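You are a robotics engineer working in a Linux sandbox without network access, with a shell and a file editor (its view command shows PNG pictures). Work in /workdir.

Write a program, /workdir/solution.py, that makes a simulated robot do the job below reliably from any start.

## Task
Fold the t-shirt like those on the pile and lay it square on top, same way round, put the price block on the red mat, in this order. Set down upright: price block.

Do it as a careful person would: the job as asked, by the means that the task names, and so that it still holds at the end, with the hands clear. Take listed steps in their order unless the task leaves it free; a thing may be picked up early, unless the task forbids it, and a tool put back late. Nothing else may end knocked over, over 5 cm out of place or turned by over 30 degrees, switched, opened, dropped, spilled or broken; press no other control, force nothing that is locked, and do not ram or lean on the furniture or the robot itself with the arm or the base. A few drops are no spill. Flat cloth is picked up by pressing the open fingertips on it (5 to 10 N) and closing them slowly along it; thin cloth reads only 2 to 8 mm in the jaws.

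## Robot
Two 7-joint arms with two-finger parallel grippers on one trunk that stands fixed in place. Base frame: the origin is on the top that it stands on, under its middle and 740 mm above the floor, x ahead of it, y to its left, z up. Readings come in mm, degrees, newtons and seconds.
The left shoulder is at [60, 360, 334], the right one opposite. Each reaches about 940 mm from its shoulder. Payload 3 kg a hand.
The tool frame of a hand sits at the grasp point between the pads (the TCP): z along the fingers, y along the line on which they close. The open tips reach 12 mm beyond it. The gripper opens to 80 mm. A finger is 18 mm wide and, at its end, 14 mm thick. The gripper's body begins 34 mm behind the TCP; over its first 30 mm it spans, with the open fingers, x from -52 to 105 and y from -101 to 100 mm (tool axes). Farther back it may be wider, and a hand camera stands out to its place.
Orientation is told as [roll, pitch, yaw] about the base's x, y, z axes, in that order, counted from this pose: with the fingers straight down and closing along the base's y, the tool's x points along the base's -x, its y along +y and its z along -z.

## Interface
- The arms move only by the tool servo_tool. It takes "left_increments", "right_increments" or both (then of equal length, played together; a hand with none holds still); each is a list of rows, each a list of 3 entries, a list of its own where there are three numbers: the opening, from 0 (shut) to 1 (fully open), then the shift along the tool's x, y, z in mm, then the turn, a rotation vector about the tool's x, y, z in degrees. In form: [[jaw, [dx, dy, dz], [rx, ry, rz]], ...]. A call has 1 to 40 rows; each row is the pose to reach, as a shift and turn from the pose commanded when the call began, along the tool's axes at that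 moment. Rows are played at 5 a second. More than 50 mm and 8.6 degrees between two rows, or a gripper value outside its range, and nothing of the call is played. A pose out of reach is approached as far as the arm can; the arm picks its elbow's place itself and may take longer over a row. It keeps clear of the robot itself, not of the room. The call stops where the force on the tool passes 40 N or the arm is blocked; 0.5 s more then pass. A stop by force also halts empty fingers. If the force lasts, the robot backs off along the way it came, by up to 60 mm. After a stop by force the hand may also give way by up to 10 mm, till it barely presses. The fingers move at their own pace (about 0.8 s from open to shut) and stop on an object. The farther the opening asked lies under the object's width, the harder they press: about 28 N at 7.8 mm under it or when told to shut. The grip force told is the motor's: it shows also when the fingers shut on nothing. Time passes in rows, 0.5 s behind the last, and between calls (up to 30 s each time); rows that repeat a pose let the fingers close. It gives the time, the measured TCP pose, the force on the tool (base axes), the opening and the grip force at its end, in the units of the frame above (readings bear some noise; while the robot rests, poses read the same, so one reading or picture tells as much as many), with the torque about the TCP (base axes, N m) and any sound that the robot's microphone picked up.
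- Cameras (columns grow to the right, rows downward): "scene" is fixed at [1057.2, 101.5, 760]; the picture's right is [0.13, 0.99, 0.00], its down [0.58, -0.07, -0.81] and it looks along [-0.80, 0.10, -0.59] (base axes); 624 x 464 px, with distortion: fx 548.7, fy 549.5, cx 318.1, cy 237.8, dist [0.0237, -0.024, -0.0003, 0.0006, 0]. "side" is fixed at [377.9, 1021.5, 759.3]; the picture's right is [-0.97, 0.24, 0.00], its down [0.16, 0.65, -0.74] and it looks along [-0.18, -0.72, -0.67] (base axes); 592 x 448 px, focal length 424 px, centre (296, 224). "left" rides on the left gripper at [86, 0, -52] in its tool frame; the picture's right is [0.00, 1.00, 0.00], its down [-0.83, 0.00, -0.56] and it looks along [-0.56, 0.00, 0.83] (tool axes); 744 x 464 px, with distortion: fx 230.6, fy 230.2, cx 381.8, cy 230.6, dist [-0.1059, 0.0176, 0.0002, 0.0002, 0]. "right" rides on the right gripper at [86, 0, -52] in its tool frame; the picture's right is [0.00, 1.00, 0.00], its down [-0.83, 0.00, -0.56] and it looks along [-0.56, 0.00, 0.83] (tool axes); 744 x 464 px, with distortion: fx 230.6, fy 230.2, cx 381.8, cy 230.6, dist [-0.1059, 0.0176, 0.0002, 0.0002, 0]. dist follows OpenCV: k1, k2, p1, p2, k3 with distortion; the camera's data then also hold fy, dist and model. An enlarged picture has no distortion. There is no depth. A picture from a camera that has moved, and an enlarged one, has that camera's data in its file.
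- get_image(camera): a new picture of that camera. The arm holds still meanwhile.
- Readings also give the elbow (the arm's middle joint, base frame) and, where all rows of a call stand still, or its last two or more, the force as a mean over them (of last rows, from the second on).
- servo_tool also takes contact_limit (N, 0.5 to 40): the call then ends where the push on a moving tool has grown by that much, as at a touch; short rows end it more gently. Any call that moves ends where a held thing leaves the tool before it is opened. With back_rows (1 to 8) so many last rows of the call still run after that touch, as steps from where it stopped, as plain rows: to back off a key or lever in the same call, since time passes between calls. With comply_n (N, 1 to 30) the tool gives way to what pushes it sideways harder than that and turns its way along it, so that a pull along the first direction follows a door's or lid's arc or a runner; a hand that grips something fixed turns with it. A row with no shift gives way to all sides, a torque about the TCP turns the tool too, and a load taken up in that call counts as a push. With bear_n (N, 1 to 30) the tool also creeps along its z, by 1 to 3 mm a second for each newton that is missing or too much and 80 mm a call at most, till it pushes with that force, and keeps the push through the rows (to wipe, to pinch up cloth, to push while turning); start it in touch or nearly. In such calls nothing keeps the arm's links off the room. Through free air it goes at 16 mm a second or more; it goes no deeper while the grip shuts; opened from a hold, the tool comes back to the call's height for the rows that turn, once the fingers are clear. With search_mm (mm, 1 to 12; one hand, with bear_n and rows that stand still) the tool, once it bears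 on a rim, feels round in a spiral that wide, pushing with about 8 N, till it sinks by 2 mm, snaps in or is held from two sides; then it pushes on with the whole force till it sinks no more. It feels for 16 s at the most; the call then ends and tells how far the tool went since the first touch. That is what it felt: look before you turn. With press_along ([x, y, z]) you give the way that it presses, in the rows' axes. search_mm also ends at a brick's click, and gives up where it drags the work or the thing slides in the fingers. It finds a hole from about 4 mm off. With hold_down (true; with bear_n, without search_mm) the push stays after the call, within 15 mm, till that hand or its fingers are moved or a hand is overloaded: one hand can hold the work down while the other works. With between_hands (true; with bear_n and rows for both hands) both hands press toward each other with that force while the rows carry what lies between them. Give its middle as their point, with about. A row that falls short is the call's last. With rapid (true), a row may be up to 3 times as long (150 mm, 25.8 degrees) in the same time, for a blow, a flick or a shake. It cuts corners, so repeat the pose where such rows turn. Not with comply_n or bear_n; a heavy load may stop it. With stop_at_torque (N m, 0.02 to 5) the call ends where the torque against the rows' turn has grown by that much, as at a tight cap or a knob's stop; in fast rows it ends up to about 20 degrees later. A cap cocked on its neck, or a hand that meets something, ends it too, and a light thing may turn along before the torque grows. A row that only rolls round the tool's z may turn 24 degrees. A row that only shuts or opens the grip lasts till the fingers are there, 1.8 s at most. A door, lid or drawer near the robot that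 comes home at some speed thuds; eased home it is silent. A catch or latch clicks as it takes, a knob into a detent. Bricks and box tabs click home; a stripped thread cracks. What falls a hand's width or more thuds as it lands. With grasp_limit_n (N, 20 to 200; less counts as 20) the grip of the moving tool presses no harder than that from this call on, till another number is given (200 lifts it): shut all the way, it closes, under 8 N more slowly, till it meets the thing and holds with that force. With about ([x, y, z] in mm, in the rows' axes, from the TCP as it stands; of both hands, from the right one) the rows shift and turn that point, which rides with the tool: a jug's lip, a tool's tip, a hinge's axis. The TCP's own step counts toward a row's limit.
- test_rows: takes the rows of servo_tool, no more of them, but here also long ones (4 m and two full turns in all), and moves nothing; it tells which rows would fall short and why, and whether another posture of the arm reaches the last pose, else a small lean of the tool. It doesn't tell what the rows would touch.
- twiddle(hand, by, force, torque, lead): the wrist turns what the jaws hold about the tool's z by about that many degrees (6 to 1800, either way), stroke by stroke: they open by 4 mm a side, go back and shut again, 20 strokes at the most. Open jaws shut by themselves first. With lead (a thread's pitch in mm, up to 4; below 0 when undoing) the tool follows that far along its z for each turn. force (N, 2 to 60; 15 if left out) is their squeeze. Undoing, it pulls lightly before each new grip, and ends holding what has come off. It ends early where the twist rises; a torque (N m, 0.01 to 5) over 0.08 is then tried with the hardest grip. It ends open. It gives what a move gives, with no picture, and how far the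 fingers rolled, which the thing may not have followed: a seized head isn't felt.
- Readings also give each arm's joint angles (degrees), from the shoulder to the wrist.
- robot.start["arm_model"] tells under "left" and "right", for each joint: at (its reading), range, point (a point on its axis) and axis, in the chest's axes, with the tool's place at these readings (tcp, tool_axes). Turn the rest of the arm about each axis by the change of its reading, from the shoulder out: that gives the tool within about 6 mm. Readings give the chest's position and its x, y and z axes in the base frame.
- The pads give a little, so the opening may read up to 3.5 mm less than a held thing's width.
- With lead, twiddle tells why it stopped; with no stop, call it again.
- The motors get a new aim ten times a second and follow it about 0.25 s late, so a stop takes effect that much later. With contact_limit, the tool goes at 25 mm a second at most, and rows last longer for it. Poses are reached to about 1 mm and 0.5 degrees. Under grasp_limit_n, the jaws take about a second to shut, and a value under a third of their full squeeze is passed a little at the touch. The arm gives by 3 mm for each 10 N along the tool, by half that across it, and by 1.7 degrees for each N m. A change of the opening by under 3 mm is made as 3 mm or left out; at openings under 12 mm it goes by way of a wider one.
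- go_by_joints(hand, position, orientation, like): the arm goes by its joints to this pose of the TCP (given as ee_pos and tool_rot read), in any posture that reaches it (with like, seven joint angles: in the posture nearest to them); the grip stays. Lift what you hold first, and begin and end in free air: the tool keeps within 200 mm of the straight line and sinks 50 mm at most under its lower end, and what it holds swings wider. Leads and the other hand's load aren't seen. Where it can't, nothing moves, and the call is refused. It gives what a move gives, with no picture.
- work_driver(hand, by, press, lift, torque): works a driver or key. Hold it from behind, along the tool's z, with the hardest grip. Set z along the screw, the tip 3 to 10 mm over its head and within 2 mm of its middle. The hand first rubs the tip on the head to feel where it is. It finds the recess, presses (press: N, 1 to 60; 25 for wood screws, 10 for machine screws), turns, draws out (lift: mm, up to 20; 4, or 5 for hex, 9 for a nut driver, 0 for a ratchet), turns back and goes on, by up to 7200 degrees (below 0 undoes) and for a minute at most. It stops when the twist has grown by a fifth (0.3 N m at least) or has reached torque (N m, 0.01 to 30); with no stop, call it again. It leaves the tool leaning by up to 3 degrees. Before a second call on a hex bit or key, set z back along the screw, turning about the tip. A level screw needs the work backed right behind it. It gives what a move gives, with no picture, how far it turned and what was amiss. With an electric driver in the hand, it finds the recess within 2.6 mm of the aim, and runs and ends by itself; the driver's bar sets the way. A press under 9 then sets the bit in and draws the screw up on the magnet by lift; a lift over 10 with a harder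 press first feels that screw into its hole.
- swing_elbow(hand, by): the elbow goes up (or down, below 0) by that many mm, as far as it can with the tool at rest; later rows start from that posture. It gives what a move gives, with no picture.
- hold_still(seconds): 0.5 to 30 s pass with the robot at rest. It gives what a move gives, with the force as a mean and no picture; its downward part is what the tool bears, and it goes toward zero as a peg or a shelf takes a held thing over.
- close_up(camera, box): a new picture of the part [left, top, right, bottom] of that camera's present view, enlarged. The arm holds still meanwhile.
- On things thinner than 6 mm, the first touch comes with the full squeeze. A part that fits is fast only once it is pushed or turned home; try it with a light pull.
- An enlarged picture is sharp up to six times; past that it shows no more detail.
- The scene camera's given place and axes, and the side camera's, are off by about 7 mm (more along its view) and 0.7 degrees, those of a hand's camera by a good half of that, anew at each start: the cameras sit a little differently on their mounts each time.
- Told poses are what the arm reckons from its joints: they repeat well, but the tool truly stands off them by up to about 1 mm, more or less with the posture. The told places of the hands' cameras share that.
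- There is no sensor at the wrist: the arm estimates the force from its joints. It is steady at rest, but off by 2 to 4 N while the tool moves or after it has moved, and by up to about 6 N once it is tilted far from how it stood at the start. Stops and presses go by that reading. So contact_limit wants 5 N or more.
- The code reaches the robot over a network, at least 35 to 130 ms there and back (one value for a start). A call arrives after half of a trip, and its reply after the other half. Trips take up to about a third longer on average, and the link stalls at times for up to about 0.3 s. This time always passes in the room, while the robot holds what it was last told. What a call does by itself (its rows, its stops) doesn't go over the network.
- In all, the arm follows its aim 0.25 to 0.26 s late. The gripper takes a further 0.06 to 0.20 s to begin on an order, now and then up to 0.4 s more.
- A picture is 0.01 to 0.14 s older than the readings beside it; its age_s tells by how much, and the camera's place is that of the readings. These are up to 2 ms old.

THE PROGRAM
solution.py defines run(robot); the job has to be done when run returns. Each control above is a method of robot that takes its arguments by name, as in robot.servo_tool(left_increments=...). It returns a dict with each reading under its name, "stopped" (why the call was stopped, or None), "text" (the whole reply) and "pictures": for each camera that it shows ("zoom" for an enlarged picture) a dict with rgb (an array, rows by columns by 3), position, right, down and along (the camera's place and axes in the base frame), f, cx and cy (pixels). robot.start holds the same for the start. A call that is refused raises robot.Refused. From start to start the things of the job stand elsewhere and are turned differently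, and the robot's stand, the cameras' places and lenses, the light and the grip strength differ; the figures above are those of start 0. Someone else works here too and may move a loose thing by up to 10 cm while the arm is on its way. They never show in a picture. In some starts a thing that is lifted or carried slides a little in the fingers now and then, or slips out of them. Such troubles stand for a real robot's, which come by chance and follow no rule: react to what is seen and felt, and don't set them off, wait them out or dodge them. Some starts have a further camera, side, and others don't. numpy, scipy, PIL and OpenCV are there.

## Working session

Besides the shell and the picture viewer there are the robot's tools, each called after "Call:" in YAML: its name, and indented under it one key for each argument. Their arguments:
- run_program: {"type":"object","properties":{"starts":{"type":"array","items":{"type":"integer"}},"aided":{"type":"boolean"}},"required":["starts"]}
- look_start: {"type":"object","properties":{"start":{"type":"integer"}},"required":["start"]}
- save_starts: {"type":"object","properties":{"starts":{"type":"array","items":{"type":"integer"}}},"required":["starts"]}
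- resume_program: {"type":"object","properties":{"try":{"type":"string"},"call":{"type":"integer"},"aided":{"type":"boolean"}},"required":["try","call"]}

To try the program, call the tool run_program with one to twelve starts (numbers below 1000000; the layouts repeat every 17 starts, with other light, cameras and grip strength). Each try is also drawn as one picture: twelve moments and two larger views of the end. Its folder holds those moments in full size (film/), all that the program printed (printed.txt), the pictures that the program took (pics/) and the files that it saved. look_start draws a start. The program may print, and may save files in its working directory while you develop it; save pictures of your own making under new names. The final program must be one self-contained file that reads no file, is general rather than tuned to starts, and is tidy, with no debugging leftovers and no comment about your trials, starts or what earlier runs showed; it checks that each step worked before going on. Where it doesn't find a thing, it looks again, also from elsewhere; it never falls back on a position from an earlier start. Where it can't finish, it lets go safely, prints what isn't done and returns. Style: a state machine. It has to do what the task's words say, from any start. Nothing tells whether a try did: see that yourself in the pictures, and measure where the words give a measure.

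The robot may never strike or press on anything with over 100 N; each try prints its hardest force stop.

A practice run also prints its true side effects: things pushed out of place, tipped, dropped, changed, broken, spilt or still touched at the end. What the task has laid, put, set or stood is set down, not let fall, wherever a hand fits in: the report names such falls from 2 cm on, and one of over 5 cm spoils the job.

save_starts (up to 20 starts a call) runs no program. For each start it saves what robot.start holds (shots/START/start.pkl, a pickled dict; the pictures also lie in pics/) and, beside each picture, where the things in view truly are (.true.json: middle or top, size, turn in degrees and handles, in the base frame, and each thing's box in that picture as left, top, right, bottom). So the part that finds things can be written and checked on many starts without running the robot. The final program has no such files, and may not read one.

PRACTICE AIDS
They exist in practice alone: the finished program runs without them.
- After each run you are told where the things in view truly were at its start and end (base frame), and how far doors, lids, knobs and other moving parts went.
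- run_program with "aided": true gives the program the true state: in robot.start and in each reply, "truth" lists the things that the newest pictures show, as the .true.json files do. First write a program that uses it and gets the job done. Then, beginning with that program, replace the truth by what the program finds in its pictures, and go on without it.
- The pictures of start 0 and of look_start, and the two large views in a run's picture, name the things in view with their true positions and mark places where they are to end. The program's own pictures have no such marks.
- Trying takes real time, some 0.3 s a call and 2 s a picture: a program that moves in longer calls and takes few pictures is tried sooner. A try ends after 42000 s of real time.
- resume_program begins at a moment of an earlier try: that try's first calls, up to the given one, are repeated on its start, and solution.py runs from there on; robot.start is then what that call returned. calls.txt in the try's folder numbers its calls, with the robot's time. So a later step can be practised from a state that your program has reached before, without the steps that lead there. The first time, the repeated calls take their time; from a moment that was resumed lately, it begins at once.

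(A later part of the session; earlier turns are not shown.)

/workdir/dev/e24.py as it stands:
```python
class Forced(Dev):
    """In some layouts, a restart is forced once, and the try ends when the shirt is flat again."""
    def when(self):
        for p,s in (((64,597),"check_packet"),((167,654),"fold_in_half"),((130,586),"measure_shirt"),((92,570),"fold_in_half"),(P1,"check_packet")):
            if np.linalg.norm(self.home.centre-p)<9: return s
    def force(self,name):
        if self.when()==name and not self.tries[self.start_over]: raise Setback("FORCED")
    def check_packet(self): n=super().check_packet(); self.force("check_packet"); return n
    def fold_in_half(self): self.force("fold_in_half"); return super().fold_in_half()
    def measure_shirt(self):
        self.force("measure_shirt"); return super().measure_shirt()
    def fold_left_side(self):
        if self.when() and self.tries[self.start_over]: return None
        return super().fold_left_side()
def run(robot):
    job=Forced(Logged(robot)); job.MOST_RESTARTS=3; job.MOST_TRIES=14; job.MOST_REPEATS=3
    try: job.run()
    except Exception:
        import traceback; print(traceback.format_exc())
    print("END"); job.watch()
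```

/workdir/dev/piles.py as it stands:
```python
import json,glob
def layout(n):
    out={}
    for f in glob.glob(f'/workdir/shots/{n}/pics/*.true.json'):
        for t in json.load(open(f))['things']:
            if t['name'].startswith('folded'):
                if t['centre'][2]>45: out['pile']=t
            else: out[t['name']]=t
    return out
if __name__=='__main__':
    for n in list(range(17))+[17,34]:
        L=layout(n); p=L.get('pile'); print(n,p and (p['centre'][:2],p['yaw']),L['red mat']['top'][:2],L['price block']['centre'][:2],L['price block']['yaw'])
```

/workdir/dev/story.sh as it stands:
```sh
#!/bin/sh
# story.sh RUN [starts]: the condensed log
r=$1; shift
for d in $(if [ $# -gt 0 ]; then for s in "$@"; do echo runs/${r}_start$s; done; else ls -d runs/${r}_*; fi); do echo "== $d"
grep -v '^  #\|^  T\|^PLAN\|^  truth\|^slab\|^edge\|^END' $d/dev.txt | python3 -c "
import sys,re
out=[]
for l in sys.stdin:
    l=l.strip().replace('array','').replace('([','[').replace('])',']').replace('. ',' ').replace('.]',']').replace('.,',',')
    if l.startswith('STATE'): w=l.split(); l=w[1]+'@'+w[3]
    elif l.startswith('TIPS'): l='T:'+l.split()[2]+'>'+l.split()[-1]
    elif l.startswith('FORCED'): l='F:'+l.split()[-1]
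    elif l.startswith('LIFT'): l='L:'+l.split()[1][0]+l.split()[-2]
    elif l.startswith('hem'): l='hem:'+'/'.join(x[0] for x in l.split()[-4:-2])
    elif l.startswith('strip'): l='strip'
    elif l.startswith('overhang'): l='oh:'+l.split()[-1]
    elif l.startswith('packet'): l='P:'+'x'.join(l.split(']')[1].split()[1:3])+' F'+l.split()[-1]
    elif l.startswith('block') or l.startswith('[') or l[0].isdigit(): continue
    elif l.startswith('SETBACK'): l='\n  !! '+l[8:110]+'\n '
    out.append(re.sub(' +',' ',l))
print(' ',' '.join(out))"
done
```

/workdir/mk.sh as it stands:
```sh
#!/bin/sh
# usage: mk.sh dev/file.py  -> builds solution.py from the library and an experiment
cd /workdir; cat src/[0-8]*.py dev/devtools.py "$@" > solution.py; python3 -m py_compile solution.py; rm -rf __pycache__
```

```bash
cd /workdir && sed -i 's/(P1,/((192,558),/' dev/e24.py && ./mk.sh dev/e24.py && cd dev && timeout 500 python3 fakeA.py 1 432 2>&1 | tail -22 | cut -c1-150
```

```text
restart
    PLAN lift 35 {'l': 31}
    PLAN see_tips 24 {'r': 0}
    PLAN see_tips 27 {'r': 0}
    PLAN spin 35 {'l': 0}
    PLAN see_tips 35 {'r': 0}
    PLAN take_tip 35 {'r': 0}
    PLAN spread_hem 26 {'l': 1, 'r': 4}
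    PLAN hang_at 35 {'r': 0}
    PLAN see_tips 24 {'l': 0}
    PLAN see_tips 27 {'l': 0}
    PLAN spin 35 {'r': 0}
    PLAN see_tips 35 {'l': 0}
    PLAN take_tip 35 {'l': 0}
    PLAN spread_hem 26 {'l': 7, 'r': 0}
    PLAN hang_at 35 {'l': 0}
    PLAN see_tips 24 {'r': 0}
    PLAN see_tips 27 {'r': 0}
    PLAN spin 35 {'l': 0}
    PLAN see_tips 35 {'r': 0}
    PLAN take_tip 35 {'r': 0}
    PLAN spread_hem 26 {'l': 0, 'r': 4}
```

Call:
run_program:
  starts: [63,64,65,66,67,68,69,70,71,74,77,94]
  aided: true

```text
start 63: the program ran to its end; ended at 399 s after 184 calls; force stops 0; side effects: none; picture: runs/037_start63/film.png
truly, at the start (base frame, mm): yellow t-shirt middle [241.0, -1.0, 26.0], its own corners (two of the hem, then the upper outer ends) [[222.0, 0.0, 1.0], [272.0, -45.0, 1.0], [303.0, -73.0, 5.0], [157.0, 50.0, 1.0]], the middle of its top edge [276.0, -111.0, 1.0], 24% lying open; price block middle [372.0, 766.0, 18.0], turned -173.0 degrees; red mat top [397.0, 515.0, 3.0], turned 90.0 degrees; folded yellow t-shirt middle [145.0, 580.0, 52.0], turned 69.0 degrees; folded yellow t-shirt middle [146.0, 587.0, 31.0], turned 70.0 degrees; folded yellow t-shirt middle [139.0, 582.0, 10.0], turned 67.0 degrees
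truly, at the end (base frame, mm): yellow t-shirt middle [136.0, 579.0, 76.0], its own corners (two of the hem, then the upper outer ends) [[77.0, 574.0, 75.0], [74.0, 641.0, 70.0], [82.0, 622.0, 68.0], [81.0, 595.0, 76.0]], the middle of its top edge [27.0, 586.0, 61.0], 27% lying open; price block middle [395.0, 514.0, 21.0], turned -174.0 degrees; red mat top [397.0, 515.0, 3.0], turned 90.0 degrees; folded yellow t-shirt middle [147.0, 581.0, 52.0], turned 70.0 degrees; folded yellow t-shirt middle [144.0, 588.0, 31.0], turned 70.0 degrees; folded yellow t-shirt middle [137.0, 582.0, 10.0], turned 67.0 degrees

start 64: the program ran to its end; ended at 503 s after 231 calls; force stops 0; side effects: none; picture: runs/037_start64/film.png
truly, at the start (base frame, mm): yellow t-shirt middle [184.0, -95.0, 26.0], its own corners (two of the hem, then the upper outer ends) [[168.0, -86.0, 1.0], [192.0, -148.0, 1.0], [208.0, -187.0, 5.0], [131.0, -12.0, 1.0]], the middle of its top edge [167.0, -209.0, 1.0], 24% lying open; price block middle [425.0, 641.0, 18.0], turned 118.0 degrees; red mat top [397.0, 515.0, 3.0], turned 90.0 degrees; folded yellow t-shirt middle [214.0, 557.0, 52.0], turned 62.0 degrees; folded yellow t-shirt middle [216.0, 560.0, 31.0], turned 63.0 degrees; folded yellow t-shirt middle [208.0, 558.0, 10.0], turned 61.0 degrees
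truly, at the end (base frame, mm): yellow t-shirt middle [218.0, 556.0, 76.0], its own corners (two of the hem, then the upper outer ends) [[154.0, 565.0, 78.0], [157.0, 655.0, 70.0], [194.0, 621.0, 74.0], [161.0, 534.0, 73.0]], the middle of its top edge [128.0, 603.0, 74.0], 26% lying open; price block middle [394.0, 515.0, 21.0], turned 87.0 degrees; red mat top [397.0, 515.0, 3.0], turned 90.0 degrees; folded yellow t-shirt middle [214.0, 556.0, 52.0], turned 63.0 degrees; folded yellow t-shirt middle [213.0, 561.0, 31.0], turned 63.0 degrees; folded yellow t-shirt middle [207.0, 558.0, 10.0], turned 61.0 degrees

start 65: the program ran to its end; ended at 425 s after 185 calls; force stops 0; side effects: none; picture: runs/037_start65/film.png
truly, at the start (base frame, mm): yellow t-shirt middle [238.0, -13.0, 26.0], its own corners (two of the hem, then the upper outer ends) [[220.0, -6.0, 1.0], [254.0, -64.0, 1.0], [275.0, -100.0, 5.0], [172.0, 61.0, 1.0]], the middle of its top edge [238.0, -128.0, 1.0], 24% lying open; price block middle [355.0, 674.0, 18.0], turned -122.0 degrees; red mat top [347.0, 565.0, 3.0], turned 90.0 degrees; folded yellow t-shirt middle [149.0, 591.0, 52.0], turned 75.0 degrees; folded yellow t-shirt middle [148.0, 603.0, 31.0], turned 76.0 degrees; folded yellow t-shirt middle [142.0, 597.0, 10.0], turned 73.0 degrees
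truly, at the end (base frame, mm): yellow t-shirt middle [157.0, 589.0, 77.0], its own corners (two of the hem, then the upper outer ends) [[75.0, 599.0, 87.0], [101.0, 671.0, 84.0], [119.0, 646.0, 72.0], [114.0, 584.0, 78.0]], the middle of its top edge [65.0, 614.0, 87.0], 25% lying open; price block middle [346.0, 565.0, 21.0], turned 179.0 degrees; red mat top [347.0, 565.0, 3.0], turned 90.0 degrees; folded yellow t-shirt middle [150.0, 594.0, 52.0], turned 76.0 degrees; folded yellow t-shirt middle [147.0, 603.0, 31.0], turned 76.0 degrees; folded yellow t-shirt middle [141.0, 597.0, 10.0], turned 74.0 degrees

start 66: the program ran to its end; ended at 400 s after 186 calls; force stops 1, the hardest at 53 N; side effects: none; picture: runs/037_start66/film.png
truly, at the start (base frame, mm): yellow t-shirt middle [237.0, -55.0, 26.0], its own corners (two of the hem, then the upper outer ends) [[223.0, -42.0, 1.0], [231.0, -109.0, 1.0], [237.0, -150.0, 5.0], [206.0, 38.0, 1.0]], the middle of its top edge [191.0, -161.0, 1.0], 24% lying open; price block middle [384.0, 644.0, 18.0], turned -89.0 degrees; red mat top [347.0, 565.0, 3.0], turned 90.0 degrees; folded yellow t-shirt middle [146.0, 572.0, 52.0], turned 61.0 degrees; folded yellow t-shirt middle [148.0, 576.0, 31.0], turned 62.0 degrees; folded yellow t-shirt middle [140.0, 573.0, 10.0], turned 60.0 degrees
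truly, at the end (base frame, mm): yellow t-shirt middle [143.0, 573.0, 77.0], its own corners (two of the hem, then the upper outer ends) [[100.0, 583.0, 75.0], [93.0, 646.0, 77.0], [118.0, 653.0, 72.0], [82.0, 593.0, 88.0]], the middle of its top edge [54.0, 622.0, 64.0], 26% lying open; price block middle [345.0, 565.0, 21.0], turned -148.0 degrees; red mat top [347.0, 565.0, 3.0], turned 90.0 degrees; folded yellow t-shirt middle [148.0, 574.0, 52.0], turned 62.0 degrees; folded yellow t-shirt middle [146.0, 577.0, 31.0], turned 63.0 degrees; folded yellow t-shirt middle [139.0, 574.0, 10.0], turned 60.0 degrees

start 67: the program ran to its end; ended at 741 s after 354 calls; force stops 0; side effects: none; picture: runs/037_start67/film.png
truly, at the start (base frame, mm): yellow t-shirt middle [290.0, -196.0, 26.0], its own corners (two of the hem, then the upper outer ends) [[274.0, -185.0, 1.0], [293.0, -249.0, 1.0], [305.0, -289.0, 5.0], [244.0, -108.0, 1.0]], the middle of its top edge [262.0, -307.0, 1.0], 24% lying open; price block middle [334.0, 724.0, 18.0], turned 92.0 degrees; red mat top [397.0, 465.0, 3.0], turned 90.0 degrees; folded yellow t-shirt middle [178.0, 539.0, 52.0], turned 78.0 degrees; folded yellow t-shirt middle [177.0, 554.0, 31.0], turned 79.0 degrees; folded yellow t-shirt middle [171.0, 547.0, 10.0], turned 77.0 degrees
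truly, at the end (base frame, mm): yellow t-shirt middle [187.0, 538.0, 77.0], its own corners (two of the hem, then the upper outer ends) [[109.0, 527.0, 70.0], [124.0, 591.0, 84.0], [141.0, 608.0, 79.0], [149.0, 535.0, 77.0]], the middle of its top edge [87.0, 550.0, 64.0], 25% lying open; price block middle [396.0, 465.0, 21.0], turned 1.0 degrees; red mat top [397.0, 465.0, 3.0], turned 90.0 degrees; folded yellow t-shirt middle [178.0, 540.0, 52.0], turned 79.0 degrees; folded yellow t-shirt middle [175.0, 554.0, 31.0], turned 80.0 degrees; folded yellow t-shirt middle [169.0, 548.0, 10.0], turned 77.0 degrees

start 68: the program ran to its end; ended at 408 s after 198 calls; force stops 0; side effects: none; picture: runs/037_start68/film.png
truly, at the start (base frame, mm): yellow t-shirt middle [233.0, -87.0, 26.0], its own corners (two of the hem, then the upper outer ends) [[215.0, -82.0, 1.0], [254.0, -136.0, 1.0], [279.0, -170.0, 5.0], [161.0, -20.0, 1.0]], the middle of its top edge [244.0, -201.0, 1.0], 24% lying open; price block middle [302.0, 683.0, 18.0], turned -17.0 degrees; red mat top [347.0, 515.0, 3.0], turned 90.0 degrees; folded yellow t-shirt middle [92.0, 570.0, 52.0], turned 102.0 degrees; folded yellow t-shirt middle [86.0, 571.0, 31.0], turned 104.0 degrees; folded yellow t-shirt middle [81.0, 563.0, 10.0], turned 101.0 degrees
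truly, at the end (base frame, mm): yellow t-shirt middle [288.0, 7.0, 2.0], its own corners (two of the hem, then the upper outer ends) [[63.0, -151.0, 2.0], [62.0, 143.0, 2.0], [421.0, 182.0, 2.0], [433.0, -170.0, 4.0]], the middle of its top edge [449.0, 11.0, -36.0], 86% lying open; price block middle [302.0, 683.0, 18.0], turned -17.0 degrees; red mat top [347.0, 515.0, 3.0], turned 90.0 degrees

start 69: the program ran to its end; ended at 449 s after 217 calls; force stops 0; side effects: none; picture: runs/037_start69/film.png
truly, at the start (base frame, mm): yellow t-shirt middle [241.0, 34.0, 26.0], its own corners (two of the hem, then the upper outer ends) [[223.0, 40.0, 1.0], [257.0, -17.0, 1.0], [280.0, -53.0, 5.0], [174.0, 107.0, 1.0]], the middle of its top edge [242.0, -81.0, 1.0], 24% lying open; price block middle [311.0, 762.0, 18.0], turned -114.0 degrees; red mat top [347.0, 565.0, 3.0], turned 90.0 degrees; folded yellow t-shirt middle [192.0, 558.0, 52.0], turned 96.0 degrees; folded yellow t-shirt middle [185.0, 559.0, 31.0], turned 97.0 degrees; folded yellow t-shirt middle [180.0, 554.0, 10.0], turned 94.0 degrees
truly, at the end (base frame, mm): yellow t-shirt middle [285.0, 3.0, 3.0], its own corners (two of the hem, then the upper outer ends) [[70.0, -159.0, 2.0], [62.0, 142.0, 2.0], [407.0, 196.0, 2.0], [431.0, -161.0, 1.0]], the middle of its top edge [456.0, -1.0, -31.0], 85% lying open; price block middle [311.0, 762.0, 18.0], turned -114.0 degrees; red mat top [347.0, 565.0, 3.0], turned 90.0 degrees

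start 70: the program ran to its end; ended at 476 s after 237 calls; force stops 0; side effects: none; picture: runs/037_start70/film.png
truly, at the start (base frame, mm): yellow t-shirt middle [146.0, 8.0, 26.0], its own corners (two of the hem, then the upper outer ends) [[132.0, 21.0, 1.0], [140.0, -46.0, 1.0], [146.0, -87.0, 5.0], [115.0, 102.0, 1.0]], the middle of its top edge [100.0, -98.0, 1.0], 24% lying open; price block middle [277.0, 688.0, 18.0], turned -33.0 degrees; red mat top [347.0, 565.0, 3.0], turned 90.0 degrees; folded yellow t-shirt middle [64.0, 597.0, 52.0], turned 91.0 degrees; folded yellow t-shirt middle [58.0, 603.0, 31.0], turned 92.0 degrees; folded yellow t-shirt middle [55.0, 599.0, 10.0], turned 89.0 degrees
truly, at the end (base frame, mm): yellow t-shirt middle [286.0, 2.0, 3.0], its own corners (two of the hem, then the upper outer ends) [[85.0, -150.0, 1.0], [79.0, 140.0, 3.0], [419.0, 187.0, 8.0], [403.0, -216.0, 15.0]], the middle of its top edge [462.0, -1.0, -22.0], 86% lying open; price block middle [277.0, 688.0, 18.0], turned -33.0 degrees; red mat top [347.0, 565.0, 3.0], turned 90.0 degrees

start 71: the program ran to its end; ended at 592 s after 335 calls; force stops 1, the hardest at 48 N; side effects: none; picture: runs/037_start71/film.png
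truly, at the start (base frame, mm): yellow t-shirt middle [176.0, -32.0, 26.0], its own corners (two of the hem, then the upper outer ends) [[159.0, -24.0, 1.0], [189.0, -83.0, 1.0], [208.0, -121.0, 5.0], [114.0, 46.0, 1.0]], the middle of its top edge [169.0, -146.0, 1.0], 24% lying open; price block middle [372.0, 685.0, 18.0], turned 116.0 degrees; red mat top [347.0, 565.0, 3.0], turned 90.0 degrees; folded yellow t-shirt middle [167.0, 654.0, 52.0], turned 109.0 degrees; folded yellow t-shirt middle [161.0, 661.0, 31.0], turned 110.0 degrees; folded yellow t-shirt middle [158.0, 651.0, 10.0], turned 108.0 degrees
truly, at the end (base frame, mm): yellow t-shirt middle [364.0, -47.0, 15.0], its own corners (two of the hem, then the upper outer ends) [[294.0, 18.0, 7.0], [378.0, 196.0, 32.0], [243.0, -15.0, 3.0], [347.0, -223.0, 3.0]], the middle of its top edge [367.0, -210.0, 2.0], 41% lying open; price block middle [372.0, 685.0, 18.0], turned 116.0 degrees; red mat top [347.0, 565.0, 3.0], turned 90.0 degrees

start 74: the program ran to its end; ended at 396 s after 212 calls; force stops 0; side effects: none; picture: runs/037_start74/film.png
truly, at the start (base frame, mm): yellow t-shirt middle [213.0, 25.0, 26.0], its own corners (two of the hem, then the upper outer ends) [[198.0, 37.0, 1.0], [214.0, -28.0, 1.0], [225.0, -69.0, 5.0], [170.0, 115.0, 1.0]], the middle of its top edge [180.0, -85.0, 1.0], 24% lying open; price block middle [398.0, 606.0, 18.0], turned 98.0 degrees; red mat top [347.0, 565.0, 3.0], turned 90.0 degrees; folded yellow t-shirt middle [130.0, 586.0, 52.0], turned 83.0 degrees; folded yellow t-shirt middle [128.0, 598.0, 31.0], turned 84.0 degrees
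truly, at the end (base frame, mm): yellow t-shirt middle [295.0, -3.0, 2.0], its own corners (two of the hem, then the upper outer ends) [[75.0, -161.0, 4.0], [74.0, 151.0, 8.0], [435.0, 150.0, 0.0], [434.0, -183.0, 4.0]], the middle of its top edge [450.0, 2.0, -44.0], 82% lying open; price block middle [398.0, 606.0, 18.0], turned 98.0 degrees; red mat top [347.0, 565.0, 3.0], turned 90.0 degrees

start 77: the program ran to its end; ended at 591 s after 266 calls; force stops 0; side effects: none; picture: runs/037_start77/film.png
truly, at the start (base frame, mm): yellow t-shirt middle [315.0, -424.0, 26.0], its own corners (two of the hem, then the upper outer ends) [[299.0, -415.0, 1.0], [324.0, -477.0, 1.0], [340.0, -516.0, 5.0], [261.0, -341.0, 1.0]], the middle of its top edge [298.0, -538.0, 1.0], 24% lying open; price block middle [372.0, 234.0, 18.0], turned -26.0 degrees; red mat top [397.0, 115.0, 3.0], turned 90.0 degrees; folded yellow t-shirt middle [219.0, 36.0, 52.0], turned 71.0 degrees; folded yellow t-shirt middle [219.0, 45.0, 31.0], turned 72.0 degrees
truly, at the end (base frame, mm): yellow t-shirt middle [214.0, 45.0, 77.0], its own corners (two of the hem, then the upper outer ends) [[143.0, 38.0, 80.0], [139.0, 95.0, 74.0], [153.0, 9.0, 81.0], [170.0, 34.0, 74.0]], the middle of its top edge [107.0, 40.0, 80.0], 25% lying open; price block middle [395.0, 112.0, 21.0], turned 60.0 degrees; red mat top [397.0, 115.0, 3.0], turned 90.0 degrees; folded yellow t-shirt middle [207.0, 51.0, 52.0], turned 82.0 degrees; folded yellow t-shirt middle [200.0, 53.0, 31.0], turned 81.0 degrees; folded yellow t-shirt middle [201.0, 49.0, 10.0], turned 83.0 degrees

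start 94: the program ran to its end; ended at 562 s after 243 calls; force stops 0; side effects: none; picture: runs/037_start94/film.png
truly, at the start (base frame, mm): yellow t-shirt middle [315.0, -424.0, 26.0], its own corners (two of the hem, then the upper outer ends) [[299.0, -415.0, 1.0], [324.0, -477.0, 1.0], [340.0, -516.0, 5.0], [261.0, -341.0, 1.0]], the middle of its top edge [298.0, -538.0, 1.0], 24% lying open; price block middle [372.0, 234.0, 18.0], turned -26.0 degrees; red mat top [397.0, 115.0, 3.0], turned 90.0 degrees; folded yellow t-shirt middle [219.0, 36.0, 52.0], turned 71.0 degrees; folded yellow t-shirt middle [219.0, 45.0, 31.0], turned 72.0 degrees; folded yellow t-shirt middle [212.0, 40.0, 10.0], turned 70.0 degrees
truly, at the end (base frame, mm): yellow t-shirt middle [207.0, 25.0, 77.0], its own corners (two of the hem, then the upper outer ends) [[142.0, 1.0, 74.0], [135.0, 61.0, 77.0], [145.0, 33.0, 84.0], [141.0, 34.0, 70.0]], the middle of its top edge [114.0, 40.0, 66.0], 25% lying open; price block middle [395.0, 116.0, 21.0], turned 62.0 degrees; red mat top [397.0, 115.0, 3.0], turned 90.0 degrees; folded yellow t-shirt middle [209.0, 31.0, 52.0], turned 81.0 degrees; folded yellow t-shirt middle [205.0, 41.0, 31.0], turned 80.0 degrees; folded yellow t-shirt middle [206.0, 37.0, 10.0], turned 81.0 degrees
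```

```bash
cd /workdir; dev/story.sh 037 | cut -c1-1500; cd dev; python3 finals.py 037
```

```text
== runs/037_start63
  survey@0 lift_heap@20 L:rsleeve3(36) take_tip@30 T:sleeve3(19)>sleeve2(10) T:sleeve3(21)>sleeve2(15) spread_hem@44 lay_flat@48 hem:T/F measure_shirt@61 flat [114 8] 1.4 299.0 310.0 401.2 sleeves 192.0 226.0 fold_left_side@65 fold_right_side@74 fold_in_half@84 strip check_packet@97 P:214.0x178.0 F109.2 clear_front@101 slide_tray_out@107 slide_tray_out@112 fetch_tray@115 check_packet@123 P:214.0x178.0 F109.5 load_tray@125 on tray [-39 0] return_tray@140 push_tray_home@147 square_shirt@149 offset [-44 -4] square_shirt@160 offset [ 7 -3] put_block@165 put_block@177 UNDONE []
== runs/037_start64
  survey@0 lift_heap@20 L:rsleeve3(34) take_tip@30 T:sleeve3(15)>sleeve2(12) T:sleeve3(17)>sleeve2(14) spread_hem@44 lay_flat@48 hem:T/F measure_shirt@61 flat [115 15] -5.7 306.0 313.0 403.6 sleeves 208.0 173.0 
 !! measure_shirt the shirt does not lie flat
  start_over@67 L:lsleeve2(3) take_tip@76 T:sleeve2(23)>sleeve3(31) spread_hem@91 lay_flat@95 hem:T/F measure_shirt@108 flat [115 -1] 0.6 297.0 311.0 394.8 sleeves 205.0 184.0 fold_left_side@112 fold_right_side@121 fold_in_half@131 strip check_packet@144 P:217.6x175.4 F97.9 clear_front@148 slide_tray_out@154 slide_tray_out@159 fetch_tray@162 check_packet@170 P:216.1x174.7 F96.7 load_tray@172 on tray [-40 -2] return_tray@187 push_tray_home@194 square_shirt@196 offset [-40 -2] square_shirt@207 offset [ 7 -3] put_block@212 put_block@224 UNDONE []
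== runs/037_start65
  survey@0 lift_heap@20 L:rsleeve3(36) take_tip@30 T:sleeve3(19)>sleeve2(17) T:sleeve3(21)>sleeve2(17) spread_hem@44 lay_flat@48 hem:T/F measure_shirt@61 flat [65 -8] 2.2 309.0 314.0 405.0 sleeves 200.0 229.0 fold_left_side@65 fold_right_side@74 fold_in_half@85 strip check_packet@98 P:219.9x177.8 F90.1 clear_front@102 slide_tray_out@108 slide_tray_out@113 fetch_tray@116 check_packet@124 P:219.9x177.3 F90.0 load_tray@126 on tray [-38 -0] return_tray@141 push_tray_home@148 square_shirt@150 offset [-41 -2] square_shirt@161 offset [14 0] put_block@166 put_block@178 UNDONE []
== runs/037_start66
  survey@0 lift_heap@20 L:rsleeve3(36) take_tip@30 T:sleeve3(19)>sleeve2(13) T:sleeve3(20)>sleeve2(17) spread_hem@44 lay_flat@48 hem:T/F measure_shirt@62 flat [ 65 -15] 4.5 300.0 314.0 400.1 sleeves 194.0 224.0 fold_left_side@66 fold_right_side@75 fold_in_half@86 strip check_packet@99 P:207.6x174.5 F107.2 clear_front@103 slide_tray_out@109 slide_tray_out@114 fetch_tray@117 check_packet@125 P:209.0x175.4 F107.8 load_tray@127 on tray [-40 -1] return_tray@142 push_tray_home@149 square_shirt@151 offset [-43 -3] square_shirt@162 offset [ 3 -4] put_block@167 put_block@179 UNDONE []
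== runs/037_start67
  survey@0 lift_heap@22 L:rsleeve3(34) take_tip@34 T:sleeve3(27)>sleeve2(13) T:sleeve3(28)>sleeve2(7) spread_hem@54 lay_flat@58 hem:T/F measure_shirt@71 flat [111 -17] 2.7 313.0 320.0 409.2 sleeves 206.0 226.0 fold_left_side@75 fold_right_side@84 fold_in_half@94 strip check_packet@107 P:202.1x174.0 F72.3 
 !! check_packet the shirt is not folded neatly
  start_over@113 L:rhem0(65) take_tip@123 T:hem0(44)>hem1(53) T:hem0(47)>sleeve2(50) take_tip@138 T:hem0(48)>sleeve2(52) T:hem0(49)>sleeve2(36) spread_hem@153 take_tip@158 T:sleeve2(12)>hem0(19) T:sleeve2(13)>hem0(17) spread_hem@178 take_tip@183 T:hem0(29)>sleeve2(14) spread_hem@197 lay_flat@201 hem:F/T spread_hem@213 lay_flat@217 hem:T/F measure_shirt@230 flat [122 7] 2.7 305.0 314.0 391.4 sleeves 190.0 230.0 fold_left_side@234 fold_right_side@243 fold_in_half@253 strip check_packet@266 P:229.4x168.2 F102.3 clear_front@270 slide_tray_out@276 slide_tray_out@281 fetch_tray@284 check_packet@292 P:229.8x166.9 F101.3 load_tray@294 on tray [-40 1] return_tray@310 push_tray_home@317 square_shirt@319 offset [-41 -3] square_shirt@330 offset [11 -2] put_block@335 put_block@347 UNDONE []
== runs/037_start68
  survey@0 lift_heap@20 L:rsleeve3(35) take_tip@30 T:sleeve3(20)>sleeve2(13) T:sleeve3(23)>sleeve2(12) spread_hem@44 lay_flat@48 hem:T/F measure_shirt@61 flat [ 79 -21] 4.1 301.0 308.0 384.4 sleeves 205.0 232.0 fold_left_side@65 fold_right_side@74 fold_in_half@85 
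 !! fold_in_half FORCED
  start_over@89 L:rsleeve2(86) take_tip@101 T:sleeve3(120)>hem1(26) spread_hem@109 take_tip@114 T:hem1(11)>sleeve3(14) T:hem1(11)>sleeve3(4) spread_hem@134 take_tip@139 T:sleeve3(17)>hem1(26) T:sleeve3(17)>hem1(4) spread_hem@159 lay_flat@163 hem:F/T spread_hem@175 lay_flat@179 hem:T/F measure_shirt@192 flat [66 3] 1.1 309.0 313.0 398.7 sleeves 204.0 209.0 fold_left_side@196 UNDONE ['fold the t-shirt', 'lay it square on the pile', 'put the price block on the red mat']
== runs/037_start69
  survey@0 lift_heap@20 L:rsleeve3(35) take_tip@30 T:sleeve3(22)>sleeve2(17) T:sleeve3(23)>sleeve2(12) spread_hem@44 lay_flat@48 hem:T/F measure_shirt@61 flat [73 -4] 3.0 299.0 306.0 391.2 sleeves 195.0 200.0 fold_left_side@65 fold_right_side@74 fold_in_half@85 strip check_packet@98 P:217.9x182.8 F98.5 
 !! check_packet FORCED
  start_over@104 L:rhem0(40) take_tip@114 T:sleeve3(102)>hem1(12) T:sleeve3(105)>hem1(11) spread_hem@128 take_tip@133 T:hem1(10)>sleeve3(4) T:hem1(6)>sleeve3(9) spread_hem@153 take_tip@158 T:sleeve3(17)>sleeve2(12) T:sleeve3(16)>hem1(38) spread_hem@178 lay_flat@182 hem:F/T spread_hem@194 lay_flat@198 hem:T/F measure_shirt@211 flat [67 -2] 1.2 309.0 317.0 395.9 sleeves 208.0 207.0 fold_left_side@215 UNDONE ['lay it square on the pile', 'put the price block on the red mat']
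== runs/037_start70
  survey@0 lift_heap@20 L:rsleeve3(34) take_tip@30 T:sleeve3(19)>sleeve2(15) T:sleeve3(22)>sleeve2(12) spread_hem@44 lay_flat@48 hem:T/F measure_shirt@61 flat [ 64 -31] 2.0 309.0 313.0 406.5 sleeves 227.0 236.0 fold_left_side@65 fold_right_side@74 REFUSED the robot refused a call: it found no way there; nothing moved left [ -0 -27 0 142 0 65 -0] [ 26 42 51 127 -20 32 -89] REFUSED the robot refused a call: it found no way there; nothing moved left [ -0 -27 0 142 0 65 -0] [ 26 42 51 127 -20 32 -89] fold_in_half@85 strip check_packet@98 P:211.7x170.4 F76.0 
 !! check_packet FORCED
  start_over@104 L:rhem0(47) take_tip@114 T:sleeve3(112)>hem1(15) T:sleeve3(114)>hem1(36) spread_hem@128 take_tip@133 T:hem1(50)>sleeve3(117) take_tip@148 T:hem1(49)>sleeve3(117) lay_out@164 lift_far_end@170 L:rsleeve3(80) take_tip@182 T:sleeve3(86)>hem1(11) spread_hem@196 lay_flat@200 hem:F/T spread_hem@212 lay_flat@216 hem:T/F measure_shirt@229 flat [74 3] 0.3 307.0 311.0 388.5 sleeves 204.0 226.0 fold_left_side@233 UNDONE ['lay it square on the pile', 'put the price block on the red mat']
== runs/037_start71
  survey@0 lift_heap@20 L:rsleeve3(33) take_tip@30 T:sleeve3(12)>sleeve2(12) T:sleeve3(15)>sleeve2(15) spread_hem@44 lay_flat@48 hem:T/F measure_shirt@61 flat [72 0] -0.6 307.0 311.0 387.2 sleeves 195.0 227.0 fold_left_side@65 fold_right_side@74 fold_in_half@85 
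 !! fold_in_half FORCED
  start_over@89 L:rsleeve2(73) take_tip@101 T:sleeve2(43)>hem1(56) take_tip@110 T:sleeve2(45)>hem1(57) spread_hem@119 take_tip@124 T:hem1(63)>sleeve3(99) take_tip@139 T:hem1(63)>sleeve3(101) lay_out@155 lift_far_end@161 L:rsleeve3(109) take_tip@173 T:sleeve3(120)>hem1(64) spread_hem@181 lay_flat@185 hem:T/F measure_shirt@198 flat [89 -5] 7.1 119.0 287.0 232.5 sleeves 0.0 0.0 
 !! measure_shirt the shirt does not lie flat
  start_over@204 L:lhem0(61) take_tip@214 T:hem0(56)>sleeve3(86) spread_hem@223 take_tip@228 T:sleeve3(137)>hem1(76) T:sleeve3(134)>hem1(54) spread_hem@248 lay_flat@252 hem:F/F 
 !! lay_flat the hem does not lie free
  start_over@258 L:rsleeve3(52) take_tip@268 T:sleeve3(57)>hem1(88) T:sleeve3(56)>hem1(101) take_tip@283 T:sleeve3(57)>hem1(98) T:sleeve3(58)>hem1(47) spread_hem@298 take_tip@303 T:hem1(20)>sleeve3(12) T:hem1(19)>sleeve3(74) spread_hem@323 lay_flat@327 hem:F/F 
 !! lay_flat the hem does not lie free
  UNDONE ['fold the t-shirt', 'lay it square on the pile', 'put the price block on the red mat']
== runs/037_start74
  survey@0 lift_heap@20 L:rsleeve3(33) take_tip@30 T:sleeve3(19)>sleeve2(17) T:sleeve3(20)>sleeve2(11) spread_hem@44 lay_flat@48 hem:T/F measure_shirt@61 
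 !! measure_shirt FORCED
  start_over@65 L:rsleeve3(10) take_tip@77 T:sleeve3(20)>sleeve2(38) take_tip@92 T:sleeve3(21)>hem1(30) T:sleeve3(22)>hem1(52) lay_out@114 lift_far_end@120 L:lhem1(4) take_tip@130 T:hem1(32)>sleeve3(91) T:hem1(30)>sleeve3(122) take_tip@152 T:hem1(30)>sleeve3(21) T:hem1(31)>sleeve3(17) spread_hem@173 lay_flat@177 hem:F/T spread_hem@189 lay_flat@193 hem:T/F measure_shirt@206 flat [80 -2] -0.4 301.0 305.0 374.0 sleeves 197.0 204.0 fold_left_side@210 UNDONE ['fold the t-shirt', 'lay it square on the pile', 'put the price block on the red mat']
== runs/037_start77
  survey@0 clear_front@24 rim 560.0 481.0 clear_front@40 slide_tray_out@47 slide_tray_out@52 fetch_tray@55 lift_heap@64 L:rsleeve3(31) shove_pile_aside@76 shove_pile_aside@84 take_tip@88 T:sleeve3(24)>sleeve2(3) T:sleeve3(25)>sleeve2(9) spread_hem@102 lay_flat@106 hem:T/F measure_shirt@119 flat [114 -4] -1.0 311.0 317.0 393.7 sleeves 243.0 234.0 fold_left_side@123 fold_right_side@132 
 !! fold_right_side the fingers shut on nothing
  fold_right_side@145 fold_in_half@153 strip check_packet@166 P:226.4x163.1 F102.2 fetch_tray@170 check_packet@179 P:228.5x163.1 F102.7 load_tray@181 on tray [-40 -3] shove_pile_home@196 shove_pile_home@206 return_tray@209 push_tray_home@216 square_shirt@219 offset [-41 -6] square_shirt@230 offset [12 0] put_block@235 
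 !! put_block stopped in row 1 (left hand): the force on the tool changed by as much as was asked; the com
  put_block@247 put_block@259 UNDONE []
== runs/037_start94
  survey@0 clear_front@26 rim 560.0 490.0 clear_front@42 slide_tray_out@49 slide_tray_out@54 fetch_tray@57 lift_heap@66 L:rsleeve3(37) shove_pile_aside@78 shove_pile_aside@86 take_tip@90 T:sleeve3(19)>sleeve2(7) T:sleeve3(21)>sleeve2(12) spread_hem@104 lay_flat@108 hem:T/F measure_shirt@121 flat [116 14] -2.1 303.0 306.0 390.1 sleeves 216.0 219.0 fold_left_side@125 fold_right_side@134 fold_in_half@144 strip check_packet@157 P:199.2x172.7 F100.9 fetch_tray@161 check_packet@170 P:198.0x172.0 F100.1 load_tray@172 on tray [-42 0] shove_pile_home@187 shove_pile_home@196 return_tray@199 push_tray_home@206 square_shirt@208 offset [-49 -2] square_shirt@219 offset [ 9 -3] put_block@224 put_block@236 UNDONE []
```

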